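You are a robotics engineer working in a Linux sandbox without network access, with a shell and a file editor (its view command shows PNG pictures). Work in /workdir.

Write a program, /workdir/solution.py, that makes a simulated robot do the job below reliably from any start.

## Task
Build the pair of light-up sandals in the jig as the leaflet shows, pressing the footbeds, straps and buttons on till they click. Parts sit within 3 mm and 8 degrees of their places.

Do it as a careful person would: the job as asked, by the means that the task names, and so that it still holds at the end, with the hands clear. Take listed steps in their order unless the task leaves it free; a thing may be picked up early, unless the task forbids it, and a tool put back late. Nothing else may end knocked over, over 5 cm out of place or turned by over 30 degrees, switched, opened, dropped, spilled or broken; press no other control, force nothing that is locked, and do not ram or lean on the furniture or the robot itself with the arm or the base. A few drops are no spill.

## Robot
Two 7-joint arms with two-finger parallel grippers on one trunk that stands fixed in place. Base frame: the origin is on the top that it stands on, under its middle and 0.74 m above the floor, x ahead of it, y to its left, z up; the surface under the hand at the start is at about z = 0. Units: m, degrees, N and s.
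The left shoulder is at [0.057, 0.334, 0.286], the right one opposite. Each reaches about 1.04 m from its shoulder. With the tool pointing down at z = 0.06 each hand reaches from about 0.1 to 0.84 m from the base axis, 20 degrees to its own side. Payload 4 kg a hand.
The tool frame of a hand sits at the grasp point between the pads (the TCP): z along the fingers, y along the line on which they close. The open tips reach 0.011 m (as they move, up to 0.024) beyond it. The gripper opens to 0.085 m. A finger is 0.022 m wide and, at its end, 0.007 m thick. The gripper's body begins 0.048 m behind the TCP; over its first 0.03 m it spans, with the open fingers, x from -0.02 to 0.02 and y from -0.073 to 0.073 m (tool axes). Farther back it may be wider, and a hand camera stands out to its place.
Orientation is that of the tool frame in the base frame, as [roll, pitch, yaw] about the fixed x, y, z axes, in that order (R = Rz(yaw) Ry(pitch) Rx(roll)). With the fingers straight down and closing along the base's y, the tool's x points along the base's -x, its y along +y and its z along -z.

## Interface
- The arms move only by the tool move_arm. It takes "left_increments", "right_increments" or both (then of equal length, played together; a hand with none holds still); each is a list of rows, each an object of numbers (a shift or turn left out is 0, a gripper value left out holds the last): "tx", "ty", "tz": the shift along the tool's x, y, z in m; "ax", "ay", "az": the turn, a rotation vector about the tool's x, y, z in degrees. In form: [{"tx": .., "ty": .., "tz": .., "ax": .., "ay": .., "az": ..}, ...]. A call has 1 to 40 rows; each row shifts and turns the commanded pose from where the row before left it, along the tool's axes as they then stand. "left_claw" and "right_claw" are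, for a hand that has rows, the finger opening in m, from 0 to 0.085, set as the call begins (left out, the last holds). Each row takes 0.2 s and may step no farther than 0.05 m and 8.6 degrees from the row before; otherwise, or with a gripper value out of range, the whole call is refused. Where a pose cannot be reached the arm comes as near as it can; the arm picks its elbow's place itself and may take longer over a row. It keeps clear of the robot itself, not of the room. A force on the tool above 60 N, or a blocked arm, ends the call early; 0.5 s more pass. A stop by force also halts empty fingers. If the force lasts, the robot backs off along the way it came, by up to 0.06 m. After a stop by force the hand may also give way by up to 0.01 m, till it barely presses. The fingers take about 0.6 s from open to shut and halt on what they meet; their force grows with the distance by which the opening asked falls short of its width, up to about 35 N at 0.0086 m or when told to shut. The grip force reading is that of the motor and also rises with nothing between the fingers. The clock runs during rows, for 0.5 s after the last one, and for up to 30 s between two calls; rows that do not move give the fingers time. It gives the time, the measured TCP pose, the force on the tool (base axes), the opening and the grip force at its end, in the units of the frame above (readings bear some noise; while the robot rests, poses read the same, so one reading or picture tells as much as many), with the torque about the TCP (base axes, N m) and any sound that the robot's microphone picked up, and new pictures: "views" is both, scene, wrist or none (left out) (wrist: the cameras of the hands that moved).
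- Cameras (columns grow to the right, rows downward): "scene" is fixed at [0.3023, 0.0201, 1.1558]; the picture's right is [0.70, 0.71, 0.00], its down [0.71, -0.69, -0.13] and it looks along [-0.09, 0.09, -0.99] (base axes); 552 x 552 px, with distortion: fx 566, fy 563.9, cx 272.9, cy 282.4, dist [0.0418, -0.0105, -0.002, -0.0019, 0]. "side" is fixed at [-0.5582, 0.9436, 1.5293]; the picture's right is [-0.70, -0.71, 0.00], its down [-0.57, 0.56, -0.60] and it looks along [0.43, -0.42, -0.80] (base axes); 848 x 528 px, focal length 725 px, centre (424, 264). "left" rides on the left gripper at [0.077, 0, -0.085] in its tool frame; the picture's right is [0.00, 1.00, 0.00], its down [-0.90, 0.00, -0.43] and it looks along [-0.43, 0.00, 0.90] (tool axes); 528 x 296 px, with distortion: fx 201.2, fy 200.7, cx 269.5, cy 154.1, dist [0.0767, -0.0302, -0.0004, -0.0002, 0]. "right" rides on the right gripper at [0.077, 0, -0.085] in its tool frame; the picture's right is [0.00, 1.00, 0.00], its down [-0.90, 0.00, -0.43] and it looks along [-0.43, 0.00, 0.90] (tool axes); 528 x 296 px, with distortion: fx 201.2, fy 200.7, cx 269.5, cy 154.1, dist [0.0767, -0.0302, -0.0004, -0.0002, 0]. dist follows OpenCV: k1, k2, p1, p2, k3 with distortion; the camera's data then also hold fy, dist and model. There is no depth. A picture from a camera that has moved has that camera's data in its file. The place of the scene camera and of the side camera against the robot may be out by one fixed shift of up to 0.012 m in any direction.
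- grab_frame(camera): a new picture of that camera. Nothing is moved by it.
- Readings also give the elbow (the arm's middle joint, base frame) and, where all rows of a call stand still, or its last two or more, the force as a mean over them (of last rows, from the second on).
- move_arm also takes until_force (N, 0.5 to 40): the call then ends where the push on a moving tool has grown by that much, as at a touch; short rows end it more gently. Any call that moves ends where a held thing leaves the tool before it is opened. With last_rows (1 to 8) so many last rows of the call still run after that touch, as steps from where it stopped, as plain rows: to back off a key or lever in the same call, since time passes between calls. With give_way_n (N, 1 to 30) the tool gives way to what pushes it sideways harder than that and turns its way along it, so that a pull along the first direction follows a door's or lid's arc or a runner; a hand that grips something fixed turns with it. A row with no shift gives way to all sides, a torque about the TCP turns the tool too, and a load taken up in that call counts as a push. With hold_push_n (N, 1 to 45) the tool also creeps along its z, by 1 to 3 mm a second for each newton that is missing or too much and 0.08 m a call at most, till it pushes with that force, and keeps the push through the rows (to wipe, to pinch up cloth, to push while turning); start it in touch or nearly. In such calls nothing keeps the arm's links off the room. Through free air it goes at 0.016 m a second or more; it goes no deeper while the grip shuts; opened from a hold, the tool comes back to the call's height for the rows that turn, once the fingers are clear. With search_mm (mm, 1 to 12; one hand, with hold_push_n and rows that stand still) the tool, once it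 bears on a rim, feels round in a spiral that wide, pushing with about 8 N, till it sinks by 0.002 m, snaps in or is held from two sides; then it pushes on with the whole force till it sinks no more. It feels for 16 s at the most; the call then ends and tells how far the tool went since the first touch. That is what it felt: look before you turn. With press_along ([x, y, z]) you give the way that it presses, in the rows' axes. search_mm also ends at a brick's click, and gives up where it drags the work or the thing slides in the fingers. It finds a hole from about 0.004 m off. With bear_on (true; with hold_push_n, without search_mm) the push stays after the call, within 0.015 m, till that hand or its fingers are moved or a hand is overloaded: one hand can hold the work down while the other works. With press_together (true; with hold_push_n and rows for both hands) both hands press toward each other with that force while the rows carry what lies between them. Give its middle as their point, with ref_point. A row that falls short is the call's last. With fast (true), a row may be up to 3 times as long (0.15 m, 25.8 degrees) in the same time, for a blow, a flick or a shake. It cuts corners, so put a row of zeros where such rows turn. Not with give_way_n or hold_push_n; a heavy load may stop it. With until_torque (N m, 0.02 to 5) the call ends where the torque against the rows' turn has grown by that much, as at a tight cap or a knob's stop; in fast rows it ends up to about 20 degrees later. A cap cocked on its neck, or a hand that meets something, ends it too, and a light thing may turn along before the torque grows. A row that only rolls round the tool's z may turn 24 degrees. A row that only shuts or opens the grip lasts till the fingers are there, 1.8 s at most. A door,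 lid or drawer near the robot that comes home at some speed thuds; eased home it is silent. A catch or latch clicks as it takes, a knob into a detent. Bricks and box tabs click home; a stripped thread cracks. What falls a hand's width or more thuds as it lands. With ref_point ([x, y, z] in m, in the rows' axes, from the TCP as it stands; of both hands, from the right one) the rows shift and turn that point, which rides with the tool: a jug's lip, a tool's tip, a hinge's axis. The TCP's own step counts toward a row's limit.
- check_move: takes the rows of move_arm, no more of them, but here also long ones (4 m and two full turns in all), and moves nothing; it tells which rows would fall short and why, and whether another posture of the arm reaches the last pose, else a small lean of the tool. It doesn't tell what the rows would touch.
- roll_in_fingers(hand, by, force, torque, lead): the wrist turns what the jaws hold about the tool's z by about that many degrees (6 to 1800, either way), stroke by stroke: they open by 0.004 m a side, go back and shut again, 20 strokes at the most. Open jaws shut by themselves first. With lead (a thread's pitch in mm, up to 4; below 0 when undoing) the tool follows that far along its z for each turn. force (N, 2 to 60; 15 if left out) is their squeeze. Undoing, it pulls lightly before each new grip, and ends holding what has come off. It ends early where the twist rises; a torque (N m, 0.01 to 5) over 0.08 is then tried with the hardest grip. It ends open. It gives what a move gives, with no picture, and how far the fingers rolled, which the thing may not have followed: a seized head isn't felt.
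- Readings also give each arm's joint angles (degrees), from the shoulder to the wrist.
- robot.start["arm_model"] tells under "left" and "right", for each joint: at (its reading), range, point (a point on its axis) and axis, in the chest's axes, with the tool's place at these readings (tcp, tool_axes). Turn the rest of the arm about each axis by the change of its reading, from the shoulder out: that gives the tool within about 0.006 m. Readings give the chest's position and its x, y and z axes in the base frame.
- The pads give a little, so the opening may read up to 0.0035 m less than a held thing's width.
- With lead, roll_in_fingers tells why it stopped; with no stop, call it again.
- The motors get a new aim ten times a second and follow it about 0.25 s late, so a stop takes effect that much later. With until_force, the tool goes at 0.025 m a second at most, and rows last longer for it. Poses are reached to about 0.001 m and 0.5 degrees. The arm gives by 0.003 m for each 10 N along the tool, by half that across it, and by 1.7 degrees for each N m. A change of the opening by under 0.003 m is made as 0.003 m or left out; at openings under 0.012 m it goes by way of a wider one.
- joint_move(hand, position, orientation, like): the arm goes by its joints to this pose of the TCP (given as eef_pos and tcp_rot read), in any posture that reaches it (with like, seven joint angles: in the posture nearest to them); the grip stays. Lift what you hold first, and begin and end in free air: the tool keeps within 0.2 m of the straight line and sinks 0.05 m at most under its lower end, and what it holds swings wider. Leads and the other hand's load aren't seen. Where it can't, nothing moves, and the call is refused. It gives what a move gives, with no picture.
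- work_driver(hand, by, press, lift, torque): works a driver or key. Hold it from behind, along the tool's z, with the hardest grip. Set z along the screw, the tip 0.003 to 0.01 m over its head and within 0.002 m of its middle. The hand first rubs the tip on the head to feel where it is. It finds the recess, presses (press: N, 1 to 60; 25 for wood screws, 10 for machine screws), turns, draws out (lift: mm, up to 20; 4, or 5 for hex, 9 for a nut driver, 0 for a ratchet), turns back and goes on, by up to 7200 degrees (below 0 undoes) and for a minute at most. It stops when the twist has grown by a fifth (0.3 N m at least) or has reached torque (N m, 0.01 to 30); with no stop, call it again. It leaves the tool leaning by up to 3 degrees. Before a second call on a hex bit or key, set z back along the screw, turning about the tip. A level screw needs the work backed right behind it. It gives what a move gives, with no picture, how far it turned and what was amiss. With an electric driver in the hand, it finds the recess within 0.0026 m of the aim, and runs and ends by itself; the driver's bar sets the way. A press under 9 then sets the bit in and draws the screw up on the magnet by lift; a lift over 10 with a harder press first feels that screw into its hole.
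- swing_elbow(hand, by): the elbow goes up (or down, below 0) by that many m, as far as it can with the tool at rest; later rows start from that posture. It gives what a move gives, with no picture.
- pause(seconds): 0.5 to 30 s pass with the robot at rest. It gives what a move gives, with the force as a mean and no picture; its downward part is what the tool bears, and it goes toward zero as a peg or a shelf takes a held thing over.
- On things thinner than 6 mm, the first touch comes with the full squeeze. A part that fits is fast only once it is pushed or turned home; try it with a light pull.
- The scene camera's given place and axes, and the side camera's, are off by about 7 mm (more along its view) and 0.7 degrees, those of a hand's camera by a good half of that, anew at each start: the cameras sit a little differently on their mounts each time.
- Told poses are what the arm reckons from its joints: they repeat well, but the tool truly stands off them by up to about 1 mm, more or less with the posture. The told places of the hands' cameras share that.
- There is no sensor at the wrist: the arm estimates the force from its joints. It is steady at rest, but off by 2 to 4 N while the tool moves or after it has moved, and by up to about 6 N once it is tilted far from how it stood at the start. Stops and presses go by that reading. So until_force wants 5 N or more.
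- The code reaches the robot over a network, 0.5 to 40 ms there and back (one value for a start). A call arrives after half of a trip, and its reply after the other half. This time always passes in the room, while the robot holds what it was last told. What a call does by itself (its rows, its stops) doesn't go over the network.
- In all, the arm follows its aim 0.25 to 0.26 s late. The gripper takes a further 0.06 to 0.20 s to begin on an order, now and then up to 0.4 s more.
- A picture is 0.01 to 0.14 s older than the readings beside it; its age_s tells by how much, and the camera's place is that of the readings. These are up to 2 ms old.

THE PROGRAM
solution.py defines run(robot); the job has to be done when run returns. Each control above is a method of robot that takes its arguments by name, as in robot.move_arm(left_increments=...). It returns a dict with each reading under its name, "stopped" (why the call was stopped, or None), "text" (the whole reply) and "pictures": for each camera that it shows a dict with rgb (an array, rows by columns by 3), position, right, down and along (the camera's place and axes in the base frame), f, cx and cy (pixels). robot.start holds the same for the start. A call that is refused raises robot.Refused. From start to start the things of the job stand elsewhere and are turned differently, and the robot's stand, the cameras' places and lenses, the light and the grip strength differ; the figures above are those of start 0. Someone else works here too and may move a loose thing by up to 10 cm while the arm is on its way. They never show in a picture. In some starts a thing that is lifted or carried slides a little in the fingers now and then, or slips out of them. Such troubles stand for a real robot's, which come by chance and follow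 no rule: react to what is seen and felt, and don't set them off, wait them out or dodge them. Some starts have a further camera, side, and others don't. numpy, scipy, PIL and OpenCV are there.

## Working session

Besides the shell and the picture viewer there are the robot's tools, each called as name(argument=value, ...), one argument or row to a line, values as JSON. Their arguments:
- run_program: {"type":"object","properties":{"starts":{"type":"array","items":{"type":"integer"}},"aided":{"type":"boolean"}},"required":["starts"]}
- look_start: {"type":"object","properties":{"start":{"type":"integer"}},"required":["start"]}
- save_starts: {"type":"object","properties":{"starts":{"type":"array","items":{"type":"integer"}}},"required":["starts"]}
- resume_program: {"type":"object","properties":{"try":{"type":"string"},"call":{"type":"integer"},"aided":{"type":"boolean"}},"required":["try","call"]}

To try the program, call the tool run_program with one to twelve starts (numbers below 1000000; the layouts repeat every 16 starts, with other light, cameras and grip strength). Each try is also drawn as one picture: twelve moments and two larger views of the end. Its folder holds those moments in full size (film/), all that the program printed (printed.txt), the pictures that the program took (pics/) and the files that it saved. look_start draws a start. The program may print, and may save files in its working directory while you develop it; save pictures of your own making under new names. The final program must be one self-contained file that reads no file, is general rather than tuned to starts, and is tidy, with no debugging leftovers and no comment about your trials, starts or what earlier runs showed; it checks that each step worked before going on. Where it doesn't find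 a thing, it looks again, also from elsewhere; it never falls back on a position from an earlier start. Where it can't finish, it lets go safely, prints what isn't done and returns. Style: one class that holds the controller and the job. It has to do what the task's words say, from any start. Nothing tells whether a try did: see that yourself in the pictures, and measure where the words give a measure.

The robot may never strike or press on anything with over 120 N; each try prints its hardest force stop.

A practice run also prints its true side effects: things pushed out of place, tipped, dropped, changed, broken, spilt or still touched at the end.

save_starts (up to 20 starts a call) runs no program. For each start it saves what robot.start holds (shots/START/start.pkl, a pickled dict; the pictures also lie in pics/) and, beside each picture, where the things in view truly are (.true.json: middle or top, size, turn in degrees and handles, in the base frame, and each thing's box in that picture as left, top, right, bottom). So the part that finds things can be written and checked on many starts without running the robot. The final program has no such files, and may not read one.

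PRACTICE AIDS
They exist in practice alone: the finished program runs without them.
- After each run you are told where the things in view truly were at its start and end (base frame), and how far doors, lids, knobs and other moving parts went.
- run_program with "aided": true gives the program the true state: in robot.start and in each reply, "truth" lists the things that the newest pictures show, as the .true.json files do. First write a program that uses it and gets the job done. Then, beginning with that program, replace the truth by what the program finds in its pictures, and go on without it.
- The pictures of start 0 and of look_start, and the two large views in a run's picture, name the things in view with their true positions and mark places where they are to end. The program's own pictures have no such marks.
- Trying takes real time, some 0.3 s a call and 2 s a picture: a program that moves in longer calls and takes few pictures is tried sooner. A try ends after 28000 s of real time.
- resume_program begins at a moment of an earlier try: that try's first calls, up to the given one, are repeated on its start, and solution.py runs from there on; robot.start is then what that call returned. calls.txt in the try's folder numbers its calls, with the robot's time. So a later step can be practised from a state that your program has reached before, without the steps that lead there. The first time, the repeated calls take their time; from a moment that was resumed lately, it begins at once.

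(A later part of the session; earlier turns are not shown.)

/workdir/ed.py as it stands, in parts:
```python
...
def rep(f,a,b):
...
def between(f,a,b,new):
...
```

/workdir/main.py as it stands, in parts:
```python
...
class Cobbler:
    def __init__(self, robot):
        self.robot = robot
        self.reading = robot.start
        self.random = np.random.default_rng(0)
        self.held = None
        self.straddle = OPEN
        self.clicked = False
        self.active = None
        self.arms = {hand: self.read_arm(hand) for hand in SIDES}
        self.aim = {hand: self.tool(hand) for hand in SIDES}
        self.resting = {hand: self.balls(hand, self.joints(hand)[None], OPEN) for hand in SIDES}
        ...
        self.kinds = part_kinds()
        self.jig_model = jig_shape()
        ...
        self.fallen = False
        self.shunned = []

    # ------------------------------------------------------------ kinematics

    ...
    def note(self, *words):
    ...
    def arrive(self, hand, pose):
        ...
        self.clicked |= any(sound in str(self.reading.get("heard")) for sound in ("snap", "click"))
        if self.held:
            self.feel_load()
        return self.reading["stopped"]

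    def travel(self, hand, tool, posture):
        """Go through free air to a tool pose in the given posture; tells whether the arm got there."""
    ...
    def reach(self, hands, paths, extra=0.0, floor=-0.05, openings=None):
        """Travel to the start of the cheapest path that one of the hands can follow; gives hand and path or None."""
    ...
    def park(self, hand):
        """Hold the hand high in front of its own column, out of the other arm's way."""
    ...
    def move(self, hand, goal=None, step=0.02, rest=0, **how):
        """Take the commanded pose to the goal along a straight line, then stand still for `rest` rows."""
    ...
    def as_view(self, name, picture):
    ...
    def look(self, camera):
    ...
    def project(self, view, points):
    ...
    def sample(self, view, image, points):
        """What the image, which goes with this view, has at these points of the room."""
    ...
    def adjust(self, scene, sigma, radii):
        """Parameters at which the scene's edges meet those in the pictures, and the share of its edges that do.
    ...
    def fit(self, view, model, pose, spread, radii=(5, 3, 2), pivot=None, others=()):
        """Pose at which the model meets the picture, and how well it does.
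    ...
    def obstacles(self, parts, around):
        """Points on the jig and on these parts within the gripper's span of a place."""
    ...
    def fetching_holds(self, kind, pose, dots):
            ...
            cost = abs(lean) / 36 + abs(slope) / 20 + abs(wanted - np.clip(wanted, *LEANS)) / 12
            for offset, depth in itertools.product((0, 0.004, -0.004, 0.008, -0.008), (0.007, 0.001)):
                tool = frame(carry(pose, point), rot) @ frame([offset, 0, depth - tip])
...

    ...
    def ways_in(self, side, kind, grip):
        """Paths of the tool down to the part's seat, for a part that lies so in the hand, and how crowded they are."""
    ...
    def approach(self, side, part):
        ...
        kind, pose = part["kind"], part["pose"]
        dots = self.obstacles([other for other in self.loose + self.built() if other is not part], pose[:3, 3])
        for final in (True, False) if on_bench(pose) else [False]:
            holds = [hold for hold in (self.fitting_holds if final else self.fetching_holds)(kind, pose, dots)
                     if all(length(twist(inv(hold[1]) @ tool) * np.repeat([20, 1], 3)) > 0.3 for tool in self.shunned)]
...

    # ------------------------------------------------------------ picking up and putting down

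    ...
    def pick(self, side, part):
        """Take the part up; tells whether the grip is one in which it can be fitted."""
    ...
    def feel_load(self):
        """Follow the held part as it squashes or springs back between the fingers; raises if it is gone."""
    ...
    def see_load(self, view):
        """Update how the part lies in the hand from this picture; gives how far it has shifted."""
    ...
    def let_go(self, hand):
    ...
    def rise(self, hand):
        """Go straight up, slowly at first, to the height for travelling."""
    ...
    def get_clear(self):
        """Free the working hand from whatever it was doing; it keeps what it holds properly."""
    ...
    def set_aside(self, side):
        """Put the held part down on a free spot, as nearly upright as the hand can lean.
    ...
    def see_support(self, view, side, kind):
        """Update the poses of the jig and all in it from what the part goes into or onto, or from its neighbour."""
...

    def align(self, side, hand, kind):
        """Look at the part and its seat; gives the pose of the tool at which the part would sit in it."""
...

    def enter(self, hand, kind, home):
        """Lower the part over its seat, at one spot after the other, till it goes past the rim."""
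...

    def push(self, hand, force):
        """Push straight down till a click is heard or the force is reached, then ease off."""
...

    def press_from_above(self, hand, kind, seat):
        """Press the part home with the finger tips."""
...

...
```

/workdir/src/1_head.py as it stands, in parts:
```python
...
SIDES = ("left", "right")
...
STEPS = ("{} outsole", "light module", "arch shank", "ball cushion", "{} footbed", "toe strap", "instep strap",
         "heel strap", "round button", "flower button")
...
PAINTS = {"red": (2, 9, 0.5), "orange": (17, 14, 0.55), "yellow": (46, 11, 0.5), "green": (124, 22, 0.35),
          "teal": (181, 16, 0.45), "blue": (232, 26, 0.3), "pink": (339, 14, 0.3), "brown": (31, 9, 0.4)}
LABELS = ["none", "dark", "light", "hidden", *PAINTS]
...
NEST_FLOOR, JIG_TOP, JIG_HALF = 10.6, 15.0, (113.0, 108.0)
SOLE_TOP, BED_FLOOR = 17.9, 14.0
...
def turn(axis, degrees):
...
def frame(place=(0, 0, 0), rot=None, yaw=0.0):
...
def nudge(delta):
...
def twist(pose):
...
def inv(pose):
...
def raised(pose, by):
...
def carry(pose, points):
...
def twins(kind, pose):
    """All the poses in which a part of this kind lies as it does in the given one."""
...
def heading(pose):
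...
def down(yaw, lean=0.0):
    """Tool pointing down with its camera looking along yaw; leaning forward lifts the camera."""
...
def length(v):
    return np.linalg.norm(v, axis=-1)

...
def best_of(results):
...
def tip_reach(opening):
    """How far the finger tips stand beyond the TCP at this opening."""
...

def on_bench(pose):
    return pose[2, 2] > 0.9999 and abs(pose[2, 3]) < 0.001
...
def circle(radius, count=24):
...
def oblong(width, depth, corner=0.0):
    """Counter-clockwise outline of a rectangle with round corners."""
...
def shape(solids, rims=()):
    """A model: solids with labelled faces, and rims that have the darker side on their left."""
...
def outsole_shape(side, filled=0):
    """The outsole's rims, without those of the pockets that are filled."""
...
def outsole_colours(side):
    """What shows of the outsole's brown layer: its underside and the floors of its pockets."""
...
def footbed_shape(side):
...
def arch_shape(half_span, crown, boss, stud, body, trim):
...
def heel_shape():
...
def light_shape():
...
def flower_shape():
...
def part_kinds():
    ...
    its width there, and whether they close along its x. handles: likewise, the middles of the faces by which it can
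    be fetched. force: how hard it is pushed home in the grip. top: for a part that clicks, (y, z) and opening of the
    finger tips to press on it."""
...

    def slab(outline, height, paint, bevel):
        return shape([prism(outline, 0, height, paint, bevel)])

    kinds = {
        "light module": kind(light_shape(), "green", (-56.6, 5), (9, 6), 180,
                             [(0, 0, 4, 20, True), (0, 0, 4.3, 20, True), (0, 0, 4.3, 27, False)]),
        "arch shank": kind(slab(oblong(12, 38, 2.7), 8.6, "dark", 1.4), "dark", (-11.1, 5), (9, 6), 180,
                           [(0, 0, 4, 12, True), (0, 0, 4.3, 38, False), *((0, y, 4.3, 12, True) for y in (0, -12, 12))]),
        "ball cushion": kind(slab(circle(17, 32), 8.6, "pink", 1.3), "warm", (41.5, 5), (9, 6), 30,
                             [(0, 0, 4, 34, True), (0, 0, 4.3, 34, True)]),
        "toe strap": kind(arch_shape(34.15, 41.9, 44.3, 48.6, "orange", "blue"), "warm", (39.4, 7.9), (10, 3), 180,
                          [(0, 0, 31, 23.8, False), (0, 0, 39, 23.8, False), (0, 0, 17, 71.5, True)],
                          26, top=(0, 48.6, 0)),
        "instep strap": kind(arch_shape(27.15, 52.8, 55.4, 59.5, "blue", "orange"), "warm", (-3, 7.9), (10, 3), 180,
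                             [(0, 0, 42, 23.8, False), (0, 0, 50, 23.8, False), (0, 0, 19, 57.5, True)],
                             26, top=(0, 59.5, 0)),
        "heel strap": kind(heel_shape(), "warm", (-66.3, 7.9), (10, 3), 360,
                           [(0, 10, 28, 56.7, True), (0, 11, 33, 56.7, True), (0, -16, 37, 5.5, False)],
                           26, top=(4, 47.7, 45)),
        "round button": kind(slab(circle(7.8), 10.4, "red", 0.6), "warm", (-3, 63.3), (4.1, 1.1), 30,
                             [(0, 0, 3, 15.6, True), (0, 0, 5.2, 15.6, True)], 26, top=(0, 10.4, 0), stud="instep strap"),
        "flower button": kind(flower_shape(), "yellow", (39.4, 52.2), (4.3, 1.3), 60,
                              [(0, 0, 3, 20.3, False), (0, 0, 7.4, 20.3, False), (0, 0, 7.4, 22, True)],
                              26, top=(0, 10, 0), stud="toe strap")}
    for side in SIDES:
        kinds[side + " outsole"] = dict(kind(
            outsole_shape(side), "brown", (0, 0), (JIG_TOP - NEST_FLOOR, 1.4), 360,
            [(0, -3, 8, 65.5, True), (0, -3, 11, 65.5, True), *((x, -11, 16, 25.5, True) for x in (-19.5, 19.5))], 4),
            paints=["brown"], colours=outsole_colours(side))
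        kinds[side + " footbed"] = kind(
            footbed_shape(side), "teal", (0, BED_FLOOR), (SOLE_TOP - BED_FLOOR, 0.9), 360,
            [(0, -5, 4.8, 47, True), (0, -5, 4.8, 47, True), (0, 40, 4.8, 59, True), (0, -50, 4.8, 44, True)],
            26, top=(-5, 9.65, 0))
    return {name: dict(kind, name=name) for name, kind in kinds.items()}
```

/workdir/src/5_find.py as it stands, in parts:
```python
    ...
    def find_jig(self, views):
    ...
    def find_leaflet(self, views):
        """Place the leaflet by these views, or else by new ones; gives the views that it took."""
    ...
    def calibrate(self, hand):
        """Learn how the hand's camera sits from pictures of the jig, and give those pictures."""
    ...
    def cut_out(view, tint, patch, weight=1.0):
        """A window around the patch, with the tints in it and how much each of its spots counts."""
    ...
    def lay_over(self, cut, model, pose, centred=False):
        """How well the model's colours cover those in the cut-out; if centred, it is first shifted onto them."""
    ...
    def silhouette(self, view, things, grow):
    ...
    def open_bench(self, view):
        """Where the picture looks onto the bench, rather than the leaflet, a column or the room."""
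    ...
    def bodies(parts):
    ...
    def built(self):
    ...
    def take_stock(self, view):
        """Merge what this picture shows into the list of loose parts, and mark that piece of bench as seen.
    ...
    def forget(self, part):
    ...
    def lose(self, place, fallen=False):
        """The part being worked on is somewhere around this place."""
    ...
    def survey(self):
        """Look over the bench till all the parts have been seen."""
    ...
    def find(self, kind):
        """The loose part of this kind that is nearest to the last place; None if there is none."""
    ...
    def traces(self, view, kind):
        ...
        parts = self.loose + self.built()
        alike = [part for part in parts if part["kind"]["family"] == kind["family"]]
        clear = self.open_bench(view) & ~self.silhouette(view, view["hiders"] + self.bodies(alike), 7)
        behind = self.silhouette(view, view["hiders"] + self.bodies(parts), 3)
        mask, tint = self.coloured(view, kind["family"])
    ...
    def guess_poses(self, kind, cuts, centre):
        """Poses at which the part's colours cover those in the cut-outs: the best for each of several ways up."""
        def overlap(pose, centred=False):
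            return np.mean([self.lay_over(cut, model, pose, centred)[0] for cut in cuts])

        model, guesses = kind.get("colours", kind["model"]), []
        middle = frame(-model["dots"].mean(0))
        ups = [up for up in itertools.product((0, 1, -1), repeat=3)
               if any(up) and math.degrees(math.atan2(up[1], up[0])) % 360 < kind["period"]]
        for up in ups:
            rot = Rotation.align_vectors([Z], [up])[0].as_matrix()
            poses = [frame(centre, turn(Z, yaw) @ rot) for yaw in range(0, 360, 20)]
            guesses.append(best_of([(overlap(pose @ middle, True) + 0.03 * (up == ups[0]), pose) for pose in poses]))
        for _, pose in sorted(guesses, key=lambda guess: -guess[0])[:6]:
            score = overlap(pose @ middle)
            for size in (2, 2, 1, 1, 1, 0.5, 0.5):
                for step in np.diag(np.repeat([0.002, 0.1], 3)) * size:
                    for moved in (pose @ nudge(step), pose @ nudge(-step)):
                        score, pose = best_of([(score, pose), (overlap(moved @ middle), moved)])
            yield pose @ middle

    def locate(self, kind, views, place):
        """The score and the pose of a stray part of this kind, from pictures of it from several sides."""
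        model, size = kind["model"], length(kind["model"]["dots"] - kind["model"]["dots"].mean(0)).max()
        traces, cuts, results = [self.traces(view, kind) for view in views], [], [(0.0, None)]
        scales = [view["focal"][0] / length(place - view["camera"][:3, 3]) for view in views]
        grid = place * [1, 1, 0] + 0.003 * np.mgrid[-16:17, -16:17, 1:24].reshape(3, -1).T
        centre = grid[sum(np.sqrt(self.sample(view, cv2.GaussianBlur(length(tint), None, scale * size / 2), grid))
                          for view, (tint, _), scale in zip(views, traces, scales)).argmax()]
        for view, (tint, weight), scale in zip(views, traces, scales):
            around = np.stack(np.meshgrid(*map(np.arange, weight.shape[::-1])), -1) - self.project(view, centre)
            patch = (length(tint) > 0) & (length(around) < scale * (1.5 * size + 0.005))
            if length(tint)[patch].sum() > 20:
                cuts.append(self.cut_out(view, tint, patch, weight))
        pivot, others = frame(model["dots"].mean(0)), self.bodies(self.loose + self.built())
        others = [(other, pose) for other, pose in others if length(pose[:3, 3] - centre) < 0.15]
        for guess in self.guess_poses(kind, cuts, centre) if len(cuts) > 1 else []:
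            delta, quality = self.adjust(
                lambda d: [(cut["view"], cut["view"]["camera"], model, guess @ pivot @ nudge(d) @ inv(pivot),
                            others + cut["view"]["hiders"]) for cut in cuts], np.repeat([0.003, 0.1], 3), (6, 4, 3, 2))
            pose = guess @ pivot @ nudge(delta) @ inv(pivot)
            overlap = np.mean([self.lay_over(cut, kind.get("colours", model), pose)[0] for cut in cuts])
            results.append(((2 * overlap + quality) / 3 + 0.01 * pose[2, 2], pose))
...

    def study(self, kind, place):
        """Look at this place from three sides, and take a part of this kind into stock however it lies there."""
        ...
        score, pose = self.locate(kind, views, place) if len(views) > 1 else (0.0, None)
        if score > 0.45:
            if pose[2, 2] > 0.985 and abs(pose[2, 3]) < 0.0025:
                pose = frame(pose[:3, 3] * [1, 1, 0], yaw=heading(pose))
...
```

```bash
cd /workdir && cat > tmp/e.py <<'E'
from ed import *
rep('1_head.py','    return np.linalg.norm(v, axis=-1)','    return np.sqrt(np.einsum("...i,...i", v, v))')
rep('1_head.py','''def on_bench(pose):''','''def middle(kind, pose):
    return carry(pose, kind["middle"])


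def on_bench(pose):''')
between('1_head.py','    be fetched. force:','    def slab(','''    be fetched. force: how hard it is pushed home in the grip; inlays get no push. top: (y, z) and opening of the
    finger tips to press on it or, for an inlay, on it and the rim around it."""
    def kind(model, family, seat, heights, period, grips, force, top, **more):
        grips = [(np.array(grip[:3]) / 1000, grip[3] / 1000, grip[4]) for grip in grips]
        paints = [LABELS[label] for label in set(model["labels"]) if LABELS[label] in PAINTS]
        ends = np.array([model["dots"].min(0), model["dots"].max(0)])
        return dict(model=model, colours=model, family=family, paints=paints, middle=ends.mean(0), period=period,
                    seat=np.array([0, *seat]) / 1000, entry=heights[0] / 1000, inside=heights[1] / 1000, grip=grips[0],
                    handles=grips[1:], force=force, clicks=force > 10, top=np.array(top) / 1000) | more

''')
between('1_head.py','    kinds = {\n','    return {name: dict(kind, name=name)','''    kinds = {
        "light module": kind(light_shape(), "green", (-56.6, 5), (9, 6), 180,
                             [(0, 0, 4, 20, True), (0, 0, 4.3, 20, True), (0, 0, 4.3, 27, False)], 0, (0, 9, 15)),
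        "arch shank": kind(slab(oblong(12, 38, 2.7), 8.6, "dark", 1.4), "dark", (-11.1, 5), (9, 6), 180,
                           [(0, 0, 4, 12, True), (0, 0, 4.3, 38, False), *((0, y, 4.3, 12, True) for y in (0, -12, 12))],
                           0, (0, 9, 6), reversible=True),
        "ball cushion": kind(slab(circle(17, 32), 8.6, "pink", 1.3), "warm", (41.5, 5), (9, 6), 30,
                             [(0, 0, 4, 34, True), (0, 0, 4.3, 34, True)], 0, (0, 9, 26), reversible=True),
        "toe strap": kind(arch_shape(34.15, 41.9, 44.3, 48.6, "orange", "blue"), "warm", (39.4, 7.9), (10, 3), 180,
                          [(0, 0, 31, 23.8, False), (0, 0, 39, 23.8, False), (0, 0, 17, 71.5, True)], 26, (0, 48.6, 0)),
        "instep strap": kind(arch_shape(27.15, 52.8, 55.4, 59.5, "blue", "orange"), "warm", (-3, 7.9), (10, 3), 180,
                             [(0, 0, 42, 23.8, False), (0, 0, 50, 23.8, False), (0, 0, 19, 57.5, True)], 26, (0, 59.5, 0)),
        "heel strap": kind(heel_shape(), "warm", (-66.3, 7.9), (10, 3), 360,
                           [(0, 10, 28, 56.7, True), (0, 11, 33, 56.7, True), (0, -16, 37, 5.5, False)], 26, (4, 47.7, 45)),
        "round button": kind(slab(circle(7.8), 10.4, "red", 0.6), "warm", (-3, 63.3), (4.1, 1.1), 30,
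                             [(0, 0, 3, 15.6, True), (0, 0, 5.2, 15.6, True)], 26, (0, 10.4, 0), stud="instep strap"),
        "flower button": kind(flower_shape(), "yellow", (39.4, 52.2), (4.3, 1.3), 60,
                              [(0, 0, 3, 20.3, False), (0, 0, 7.4, 20.3, False), (0, 0, 7.4, 22, True)],
                              26, (0, 10, 0), stud="toe strap")}
    for side in SIDES:
        kinds[side + " outsole"] = kind(
            outsole_shape(side), "brown", (0, 0), (JIG_TOP - NEST_FLOOR, 1.4), 360,
            [(0, -3, 8, 65.5, True), (0, -3, 11, 65.5, True), *((x, -11, 16, 25.5, True) for x in (-19.5, 19.5))],
            4, (-3, SOLE_TOP, 52), paints=["brown"], colours=outsole_colours(side))
        kinds[side + " footbed"] = kind(
            footbed_shape(side), "teal", (0, BED_FLOOR), (SOLE_TOP - BED_FLOOR, 0.9), 360,
            [(0, -5, 4.8, 47, True), (0, -5, 4.8, 47, True), (0, 40, 4.8, 59, True), (0, -50, 4.8, 44, True)],
            26, (-5, 9.65, 0))
''')
rep('2_class.py','''        self.shunned = []
''','''        self.shunned = []
        self.hindrance = None
''')
rep('2_class.py','''        self.reading = robot.start
''','''        self.troubles = (RuntimeError, ArithmeticError, ValueError, robot.Refused)
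        self.reading = robot.start
''')
rep('3_motion.py','''        if self.held:
            self.feel_load()
        return''','''        if self.held:
            self.feel_load()
            if "left the tool" in str(self.reading["stopped"]):
                raise RuntimeError("it has slid in the fingers")
        return''')
# find
rep('5_find.py','''        alike = [part for part in parts if part["kind"]["family"] == kind["family"]]
        clear = self.open_bench(view) & ~self.silhouette(view, view["hiders"] + self.bodies(alike), 7)
''','''        alike = [(part["kind"]["colours"], part["pose"]) for part in parts if part["kind"]["family"] == kind["family"]]
        clear = self.open_bench(view) & ~self.silhouette(view, view["hiders"] + alike, 7)
''')
between('5_find.py','        def overlap(pose, centred=False):','    def study(','''        def overlap(pose, centred=False):
            return np.mean([self.lay_over(cut, kind["colours"], pose @ origin, centred)[0] for cut in cuts])

        origin, guesses = frame(-kind["colours"]["dots"].mean(0)), []
        for up in itertools.product((0, 1, -1), repeat=3):
            if any(up) and math.degrees(math.atan2(up[1], up[0])) % 360 < kind["period"]:
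                rot = Rotation.align_vectors([Z], [up])[0].as_matrix()
                poses = [frame(centre, turn(Z, yaw) @ rot) for yaw in range(0, 360, 20)]
                guesses.append(best_of([(overlap(pose, True) + 0.03 * (up == (0, 0, 1)), pose) for pose in poses]))
        for _, pose in sorted(guesses, key=lambda guess: -guess[0])[:6]:
            score = overlap(pose)
            for size in (2, 2, 1, 1, 1, 0.5, 0.5):
                for step in np.diag(np.repeat([0.002, 0.1], 3)) * size:
                    for moved in (pose @ nudge(step), pose @ nudge(-step)):
                        score, pose = best_of([(score, pose), (overlap(moved), moved)])
            yield pose @ origin

    def cut_around(self, kind, views, place):
        """The middle of the traces that these pictures show near this place, and cut-outs of those traces."""
        size, traces, cuts = length(kind["model"]["dots"] - kind["middle"]).max(), [], []
        grid, votes = place * [1, 1, 0] + 0.003 * np.mgrid[-16:17, -16:17, 1:24].reshape(3, -1).T, 0
        for view in views:
            traces.append((*self.traces(view, kind), view["focal"][0] / length(place - view["camera"][:3, 3])))
            votes += np.sqrt(self.sample(view, cv2.GaussianBlur(length(traces[-1][0]), None, traces[-1][2] * size / 2), grid))
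        for view, (tint, weight, scale) in zip(views, traces):
            around = np.stack(np.meshgrid(*map(np.arange, weight.shape[::-1])), -1) - self.project(view, grid[votes.argmax()])
            patch = (length(tint) > 0) & (length(around) < scale * (1.5 * size + 0.005))
            if length(tint)[patch].sum() > 20:
                cuts.append(self.cut_out(view, tint, patch, weight))
        return grid[votes.argmax()], cuts

    def locate(self, kind, views, place):
        """The score and the pose of a stray part of this kind, from pictures of it from several sides."""
        (centre, cuts), pivot, results = self.cut_around(kind, views, place), frame(kind["middle"]), [(0.0, None)]
        others = self.bodies([part for part in self.loose + self.built() if length(part["pose"][:3, 3] - centre) < 0.15])
        for guess in self.guess_poses(kind, cuts, centre) if len(cuts) > 1 else []:
            def scene(delta):
                return [(cut["view"], cut["view"]["camera"], kind["model"], guess @ pivot @ nudge(delta) @ inv(pivot),
                         others + cut["view"]["hiders"]) for cut in cuts]

            delta, quality = self.adjust(scene, np.repeat([0.003, 0.1], 3), (6, 4, 3, 2))
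            pose = scene(delta)[0][3]
            overlap = np.mean([self.lay_over(cut, kind["colours"], pose)[0] for cut in cuts])
            if "reversible" in kind and pose[2, 2] < 0:
                pose = pose @ pivot @ frame(rot=turn(Y, 180)) @ inv(pivot)
            results.append(((2 * overlap + quality) / 3 + 0.01 * pose[2, 2], pose))
        return best_of(results)

''')
between('5_find.py','        if score > 0.45:',None,'''        if score > 0.42:
            pose = raised(pose, -carry(pose, kind["model"]["dots"])[:, 2].min(initial=0))
            centre = middle(kind, pose)
            if pose[2, 2] > 0.98 and centre[2] < kind["middle"][2] + 0.004:
                pose = frame(centre * [1, 1, 0], yaw=heading(pose)) @ frame(-kind["middle"] * [1, 1, 0])
            self.loose.append(dict(kind=kind, pose=pose, worth=1.0 if on_bench(pose) else 2.0))
            self.last_place, self.fallen = centre * [1, 1, 0], False

''')
rep('5_find.py','''            if pose[2, 2] > 0.98''','''            if pose[2, 2] > 0.98''')
# pick
rep('6_pick.py','itertools.product((0, 0.004, -0.004, 0.008, -0.008), (0.007, 0.001))','itertools.product((0, 0.004, -0.004, 0.008, -0.008), (0.007, 0.002, -0.001))')
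between('6_pick.py','''        dots = self.obstacles([other for other in self.loose + self.built() if other is not part], pose[:3, 3])
        for final''','            holds = [hold','''        dots = self.obstacles([other for other in self.loose + self.built() if other is not part], pose[:3, 3])
        for final in (True, False) if side and on_bench(pose) else [False]:
''')
between('6_pick.py','''        self.shunned = []
        self.forget(part)''','    # ------------------------------------------------------------ picking up','''        self.shunned, self.hindrance = [], self.neighbour(part)
        if self.hindrance is None:
            self.forget(part)
            self.lose(pose[:3, 3], fallen=not on_bench(pose))
        raise RuntimeError("no hand can get at it")

    def neighbour(self, part):
        """One of the loose parts that stand closest and highest around this one, or None."""
        options = [(0.0, None)]
        for other in self.loose:
            dots = carry(other["pose"], other["kind"]["model"]["dots"]) - middle(part["kind"], part["pose"])
            if other is not part:
                options.append(((0.045 + 2 * dots[:, 2] - length(dots[:, :2])).max() * self.random.uniform(0.3, 1), other))
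        return best_of(options)[1]

''')
# place
between('7_place.py','    def align(','    def enter(','''    def align(self, side, hand, kind, near):
        """Look at the part and its seat; gives the pose of the tool at which the part would sit in it.

        Near its pocket an inlay's edges can't be told from the pocket's."""
        view = self.look(hand)
        if (kind["force"] or not near) and self.see_load(view) > 0.0025:
            raise RuntimeError("it has slid in the fingers")
        self.see_support(view, side, kind)
        return min((seat @ inv(self.held["grip"]) for seat in twins(kind, self.seat(side, kind))),
                   key=lambda tool: length(twist(inv(self.aim[hand]) @ tool)[3:]))

''')
between('7_place.py','    def press_from_above(',None,'''    def press_from_above(self, hand, kind, seat, force):
        """Press on the part with the finger tips; gives how far it then stands above its seat."""
        y, top, opening = kind["top"]
        tool = frame(carry(seat, np.array([0, y, top + tip_reach(opening)])), self.aim[hand][:3, :3])
        self.move(hand, raised(tool, 0.035), claw=opening, rest=3)
        self.move(hand, raised(tool, -0.001), step=0.004, until_force=7)
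        self.push(hand, force)
        height = (self.tool(hand) - tool)[2, 3]
        self.rise(hand)
        return height

    def confirm(self, side, hand, kind):
        """Count the part as fitted if it clicks or lies flush and, if it is an outsole, is seen in its nest."""
        seat = self.seat(side, kind)
        if not kind["clicks"]:
            fitted = self.press_from_above(hand, kind, seat, 7) < 0.0012
        else:
            if not self.clicked:
                self.press_from_above(hand, kind, seat, 38)
            fitted = self.clicked
        if fitted and not self.sandals[side]:
            view = self.look(hand)
            view["hiders"].append((kind["model"], seat))
            self.see_support(view, side, kind)
            seat, quality = self.fit(view, kind["model"], self.seat(side, kind), (1.5, 1.5, 0.1, 0.03, 0.03, 3),
                                     others=self.bodies(self.built()))
            fitted = quality > 0.5 and length((seat - self.seat(side, kind))[:3, 3]) < 0.002
        if fitted:
            self.sandals[side][kind["name"]] = dict(kind=kind, pose=seat)
        return fitted

    def place(self, side):
        """Bring the held part into its seat and push it home."""
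        hand, kind = self.held["hand"], self.held["kind"]
        if not self.reach([hand], *self.ways_in(side, kind, self.held["grip"])):
            raise RuntimeError("the hand can't get to its seat")
        home = self.align(side, hand, kind, near=False)
        self.move(hand, raised(home, kind["entry"] + 0.008), rest=4)
        home = self.align(side, hand, kind, near=True)
        self.clicked = False
        self.enter(hand, kind, home)
        if kind["force"]:
            self.push(hand, kind["force"])
        self.let_go(hand)
        if not self.confirm(side, hand, kind):
            self.lose(home[:3, 3], fallen=True)
            raise RuntimeError("it doesn't sit in its seat")

    def settle(self, part):
        """If the part is an inlay that has fallen into an empty pocket, press it in; tells whether it sits there now."""
        kind = part["kind"]
        for side, name in self.todo():
            if name == kind["name"] and not kind["force"] and length(
                    middle(kind, part["pose"]) - middle(kind, self.seat(side, kind))) < 0.008:
                grip = inv(frame((kind["top"][1] + tip_reach(0)) * Z, down(90)))
                reached, self.clicked = self.reach(SIDES, *self.ways_in(side, kind, grip)), False
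                if reached and self.confirm(side, reached[0], kind):
                    self.forget(part)
                    return True
        return False

    # ------------------------------------------------------------ the job

    def install(self, side, kind):
        """Bring a part of this kind to its seat, beginning again from wherever it lies after a mishap."""
        self.last_place, self.shunned = carry(self.jig, X * (-0.4 if side == "left" else 0.4)), []
        for _ in range(20):
            try:
                self.get_clear()
                if self.held:
                    self.set_aside(side if self.held["kind"] is kind else None)
                hindrance, self.hindrance = self.hindrance, None
                if hindrance:
                    self.pick(None, hindrance)
                    continue
                part = self.find(kind)
                if part is None:
                    break
                if not self.settle(part) and self.pick(side, part):
                    self.place(side)
                if kind["name"] in self.sandals[side]:
                    return
            except self.troubles as trouble:
                self.note(f"{kind['name']} for the {side} sandal: {trouble}")
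        raise RuntimeError(f"the {kind['name']} for the {side} sandal couldn't be fitted")

    def todo(self):
        return [(side, step.format(side)) for step in STEPS for side in SIDES
                if step.format(side) not in self.sandals[side]]

    def prepare(self):
        """Find the jig and the leaflet, learn how both hands' cameras sit, and find the parts."""
        views = [self.as_view(name, picture) for name, picture in self.robot.start["pictures"].items()]
        self.find_jig(views)
        views = self.find_leaflet([view for view in views if view["name"] in SIDES])
        self.park("right")
        close_ups = self.calibrate("left") + self.calibrate("right")
        self.find_leaflet([dict(view, camera=view["tool"] @ self.mount[view["name"]]) for view in views])
        for view in close_ups:
            self.take_stock(view)
        self.survey()

    def finish(self):
        """Put down what is still in the hand, if need be right where it is, and take the hands clear."""
        for attempt in range(4):
            try:
                self.get_clear()
                if self.held and attempt < 2:
                    self.set_aside(None)
                elif self.held:
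                    self.move(self.active, raised(self.aim[self.active], -0.3), step=0.008, until_force=6)
                    self.let_go(self.active)
                return self.active and self.park(self.active)
            except self.troubles as trouble:
                self.note(trouble)

    def build(self):
        try:
            self.prepare()
            while self.todo():
                side, name = self.todo()[0]
                self.install(side, self.kinds[name])
        except self.troubles as trouble:
            self.note(trouble)
        self.finish()
        left = [f"{name} of the {side} sandal" for side, name in self.todo()]
        self.note("not done: " + ", ".join(left) if left else "both sandals are built")
''')
E
./py tmp/e.py; python3 build.py; grep -n '"top" in\|middle' main.py | head -30
```

```text
119:def middle_of(image):
140:def middle(kind, pose):
141:    return carry(pose, kind["middle"])
182:    """Upright prism; its ends are fanned out from the spine, by default from the middle."""
339:    its width there, and whether they close along its x. handles: likewise, the middles of the faces by which it can
346:        return dict(model=model, colours=model, family=family, paints=paints, middle=ends.mean(0), period=period,
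1033:        _, ids, _, middles = cv2.connectedComponentsWithStats(cv2.dilate(np.uint8(mask), np.ones((5, 5))))
1037:            place = self.on_level(view, middles[i], 0.01)
1065:            ours, theirs = (middle_of(length(image)) + window[:2] for image in (drawn * cut["weight"], seen))
1077:            place = self.on_level(view, middle_of(np.float32(patch)), model["dots"][:, 2].mean()) * [1, 1, 0]
1090:        place = self.on_level(view, middle_of(np.float32(patch)), 0.01) * [1, 1, 0]
1149:        """Whether the middle of one part lies on the other."""
1249:            place = self.on_level(view, middle_of(np.float32(strength * (ids == i))), 0.012)
1275:        """The middle of the traces that these pictures show near this place, and cut-outs of those traces."""
1276:        size, traces, cuts = length(kind["model"]["dots"] - kind["middle"]).max(), [], []
1290:        (centre, cuts), pivot, results = self.cut_around(kind, views, place), frame(kind["middle"]), [(0.0, None)]
1314:            centre = middle(kind, pose)
1315:            if pose[2, 2] > 0.98 and centre[2] < kind["middle"][2] + 0.004:
1316:                pose = frame(centre * [1, 1, 0], yaw=heading(pose)) @ frame(-kind["middle"] * [1, 1, 0])
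1334:        return math.sqrt(min(((abs(x - middle) - deep).clip(0) ** 2 + (abs(y) - wide).clip(0) ** 2
1335:                              + (z - end).clip(0) ** 2).min(initial=0.01) for middle, deep, wide, end in boxes))
1425:            dots = carry(other["pose"], other["kind"]["model"]["dots"]) - middle(part["kind"], part["pose"])
1728:                    middle(kind, part["pose"]) - middle(kind, self.seat(side, kind))) < 0.008:
```

```bash
cd /workdir; cat solution.py; wc -l src/* main.py; cat dev.py
```

```text
import sys; sys.path.insert(0,'/workdir')
from main import *
import dev, collect
def run(robot):
    dev.go(dev.traced(collect.Collect)(dev.Recorder(robot)))
   383 src/1_head.py
    28 src/2_class.py
   277 src/3_motion.py
   203 src/4_vision.py
   428 src/5_find.py
   308 src/6_pick.py
   174 src/7_place.py
     3 src/9_end.py
  1804 main.py
  3608 total
"""Recording wrapper and replay robot (development only)."""
import pickle, sys, traceback, numpy as np
np.set_printoptions(precision=2,suppress=True,linewidth=220)
class Recorder:
    def __init__(s,robot,start=None):
        s._r=robot; s.start=start or robot.start; s.Refused=robot.Refused; s._f=open('log.pkl','wb'); pickle.dump(('start',{},start or robot.start),s._f); s.n=0
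    def __getattr__(s,name):
        def call(**kw):
            s.n+=1
            try: out=getattr(s._r,name)(**kw)
            except s.Refused as e:
                pickle.dump((name,kw,str(e)),s._f); s._f.flush(); s.refusals=s.__dict__.get('refusals',0)+1; raise
            pickle.dump((name,kw,out),s._f); s._f.flush(); return out
        return call
def records(path):
    out=[]
    with open(path,'rb') as f:
        while True:
            try: out.append(pickle.load(f))
            except (EOFError,pickle.UnpicklingError): return out
            if isinstance(out[-1],tuple) and out[-1][0]=='offset': out+=[('skip',{},'')]*(out.pop()[2])
class End(BaseException): pass
class Replay:
    class Refused(Exception): pass
        s.log=records(path); s.start=s.log[0][2]; s.n=0
    def __getattr__(s,name):
        def call(**kw):
            s.n+=1
            if s.n>=len(s.log) or s.log[s.n][0]!=name: raise End(f'call {s.n}: {name}')
            out=s.log[s.n][2]
            if isinstance(out,str): raise s.Refused(out)
            return out
        return call
import types, cv2
def views(path,mounts=None):
    """Cobbler and {call number: view} of a recorded run."""
    import main
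    L=records(path); c=main.Cobbler(types.SimpleNamespace(start=L[0][2])); V={}
    if mounts: c.mount.update(mounts)
    for i,(n,kw,out) in enumerate(L):
        if isinstance(out,str): continue
        if 'left_eef_pos' in out: c.reading=out
        if n=='grab_frame': V[i]=c.as_view(kw['camera'],out['pictures'][kw['camera']])
    return c,V,L
def overlay(c,v,things,centre=None,half=(264,148),scale=2,others=(),cam=None,colors=[(0,255,0),(255,0,255),(255,255,0),(0,255,255)]):
    from main import inv,carry
    cam=v['camera'] if cam is None else cam
    ctr=np.array([264,148.]) if centre is None else c.pixels(v,carry(inv(cam),np.array(centre,float))); half=np.broadcast_to(half,2)
    M=np.array([[scale,0,(half[0]-ctr[0])*scale],[0,scale,(half[1]-ctr[1])*scale]])
    im=cv2.warpAffine(v['rgb'],M,(int(2*half[0]*scale),int(2*half[1]*scale)),flags=cv2.INTER_CUBIC).clip(0,255).astype(np.uint8)
    for k,(m,P) in enumerate(things):
        p=c.outline(v,m,inv(cam)@P,[(a,inv(cam)@b) for a,b in others if a is not m])[0]; at=c.pixels(v,carry(inv(cam)@P,p))
        for a in at@M[:,:2].T+M[:,2]: cv2.circle(im,tuple(np.round(a*16).astype(int).tolist()),12,colors[k%len(colors)],-1,cv2.LINE_AA,4)
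    return im

def traced(base):
    """Subclass that writes what it does into out.txt and its fits into fits.pkl."""
    import main, time
    from main import twist, inv, heading, length
    class T(base):
        patience=10
        def __init__(s,robot):
            s.out=open('out.txt','w'); s.fits=open('fits.pkl','wb'); s.t0=time.time(); s.depth=0; s.ctx=[]
            base.__init__(s,robot)
        def w(s,*a):
            print(f"{s.robot.n:4d} {s.reading['time']:6.1f} r{time.time()-s.t0:4.0f}",'  '*len(s.ctx),*a,file=s.out,flush=True)
        def note(s,*a):
            s.w('NOTE',*a)
            base.note(s,f'#{s.robot.n}',*[str(x)[:130] for x in a]); s.notes=getattr(s,'notes',0)+1
            if s.notes>s.patience: raise End()
        def fit(s,view,model,pose,spread,*a,**k):
            P,q=base.fit(s,view,model,pose,spread,*a,**k)
            who=sys._getframe(1).f_code.co_name
            if not who.startswith('recognise'):
                d=twist(inv(pose)@P); s.w('fit',who,'q%.2f'%q,'d',d[:3]*1e3,np.degrees(d[3:]),'at',P[:3,3]*1e3,'%.1f'%heading(P))
                pickle.dump(dict(n=s.robot.n,who=who,view={k_:v for k_,v in view.items() if k_!='rgb'},model=model,before=pose,pose=P,q=q,others=k.get('others',())),s.fits); s.fits.flush()
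            return P,q
        def play(s,hand,poses,claw=None,**how):
            try: return base.play(s,hand,poses,claw,**how)
            finally:
                r=s.reading; who=[f.name for f in traceback.extract_stack()[-4:-1] if f.name not in('move','play')][-1]
                extra={k:v for k,v in r.items() if not k.startswith(('left','right','chest')) and k not in('text','time','pictures','truth') and v}
                s.w(who,hand[0],'z%.1f'%(s.tool(hand)[2,3]*1e3),'err',(s.tool(hand)-s.aim[hand])[:3,3]*1e3,'F',r[hand+'_contact_force'],'w%.1f'%(r[hand+'_gripper_width']*1e3),'g',r[hand+'_finger_force'],extra or '')
    def wrapm(name,show):
        def f(s,*a,**k):
            s.w('>',name,show(s,*a)); s.ctx.append(name)
            try: return getattr(super(T,s),name)(*a,**k)
            finally: s.ctx.pop()
        setattr(T,name,f)
    def snap(s,side,kind):
        pack=lambda p:dict(p,kind=p['kind']['name'])
        st={k:getattr(s,k) for k in STATE}; st.update(loose=[pack(p) for p in s.loose],sandals={a:{n:pack(p) for n,p in d.items()} for a,d in s.sandals.items()})
        pickle.dump(st,open(f'state_{s.robot.n}.pkl','wb'))
        return f"==== {side} {kind['name']}"
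    wrapm('install',snap)
    wrapm('pick',lambda s,side,p:f"{p['pose'][:2,3]*1e3} {heading(p['pose']):.0f} worth {p['worth']:.2f}")
    wrapm('place',lambda s,*a:'')
    wrapm('set_aside',lambda s,*a:'')
    wrapm('press_from_above',lambda s,*a:'')
    wrapm('search',lambda s,*a:'')
    wrapm('enter',lambda s,h,k,home:f"home z {home[2,3]*1e3:.1f}")
    wrapm('travel',lambda s,h,t,q:f"{h} {t[:3,3]*1e3} yaw {heading(t):.0f} lean {np.degrees(np.arccos(-t[2,2].clip(-1,1))):.0f}")
    return T

STATE='reading aim resting mount jig leaflet unseen active straddle arms random last_place interest'.split()
def resumed(cls,robot,run,n):
    """cls in the state that it had at call n of that run."""
    import glob
    d=rundir(run); r=Recorder(robot,pickle.load(open(d+'/log.pkl','rb'))[2]); r.n=n
    pickle.dump(('offset',{},n),r._f)
    c=cls(r); st=pickle.load(open(f'{d}/state_{n}.pkl','rb')); un=lambda p:dict(p,kind=c.kinds[p['kind']])
    c.__dict__.update(st); c.loose=[un(p) for p in c.loose]; c.sandals={a:{k:un(p) for k,p in x.items()} for a,x in c.sandals.items()}
    c.prepare=lambda:True
    return c

def go(c):
    import time
    t=time.time()
    try: c.build()
    except End: print('gave up')
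    print('refusals',c.robot.__dict__.get('refusals',0),'real %.0f'%(time.time()-t))

def rundir(key):
    import glob
    a,_,b=key.partition('_')
    return glob.glob(f'/workdir/runs/{int(a):03d}_start{b or "*"}')[0]

def offline(run,n,cls=None):
    """A Cobbler in the state of call n of that run, without a robot."""
    import main
    d=rundir(run); start=pickle.load(open(d+'/log.pkl','rb'))[2]
    c=(cls or main.Cobbler)(types.SimpleNamespace(start=start)); st=pickle.load(open(f'{d}/state_{n}.pkl','rb')); un=lambda p:dict(p,kind=c.kinds[p['kind']])
    arms=c.arms; c.__dict__.update(st); c.arms=arms; c.loose=[un(p) for p in c.loose]; c.sandals={a:{k:un(p) for k,p in x.items()} for a,x in c.sandals.items()}
    return c
```

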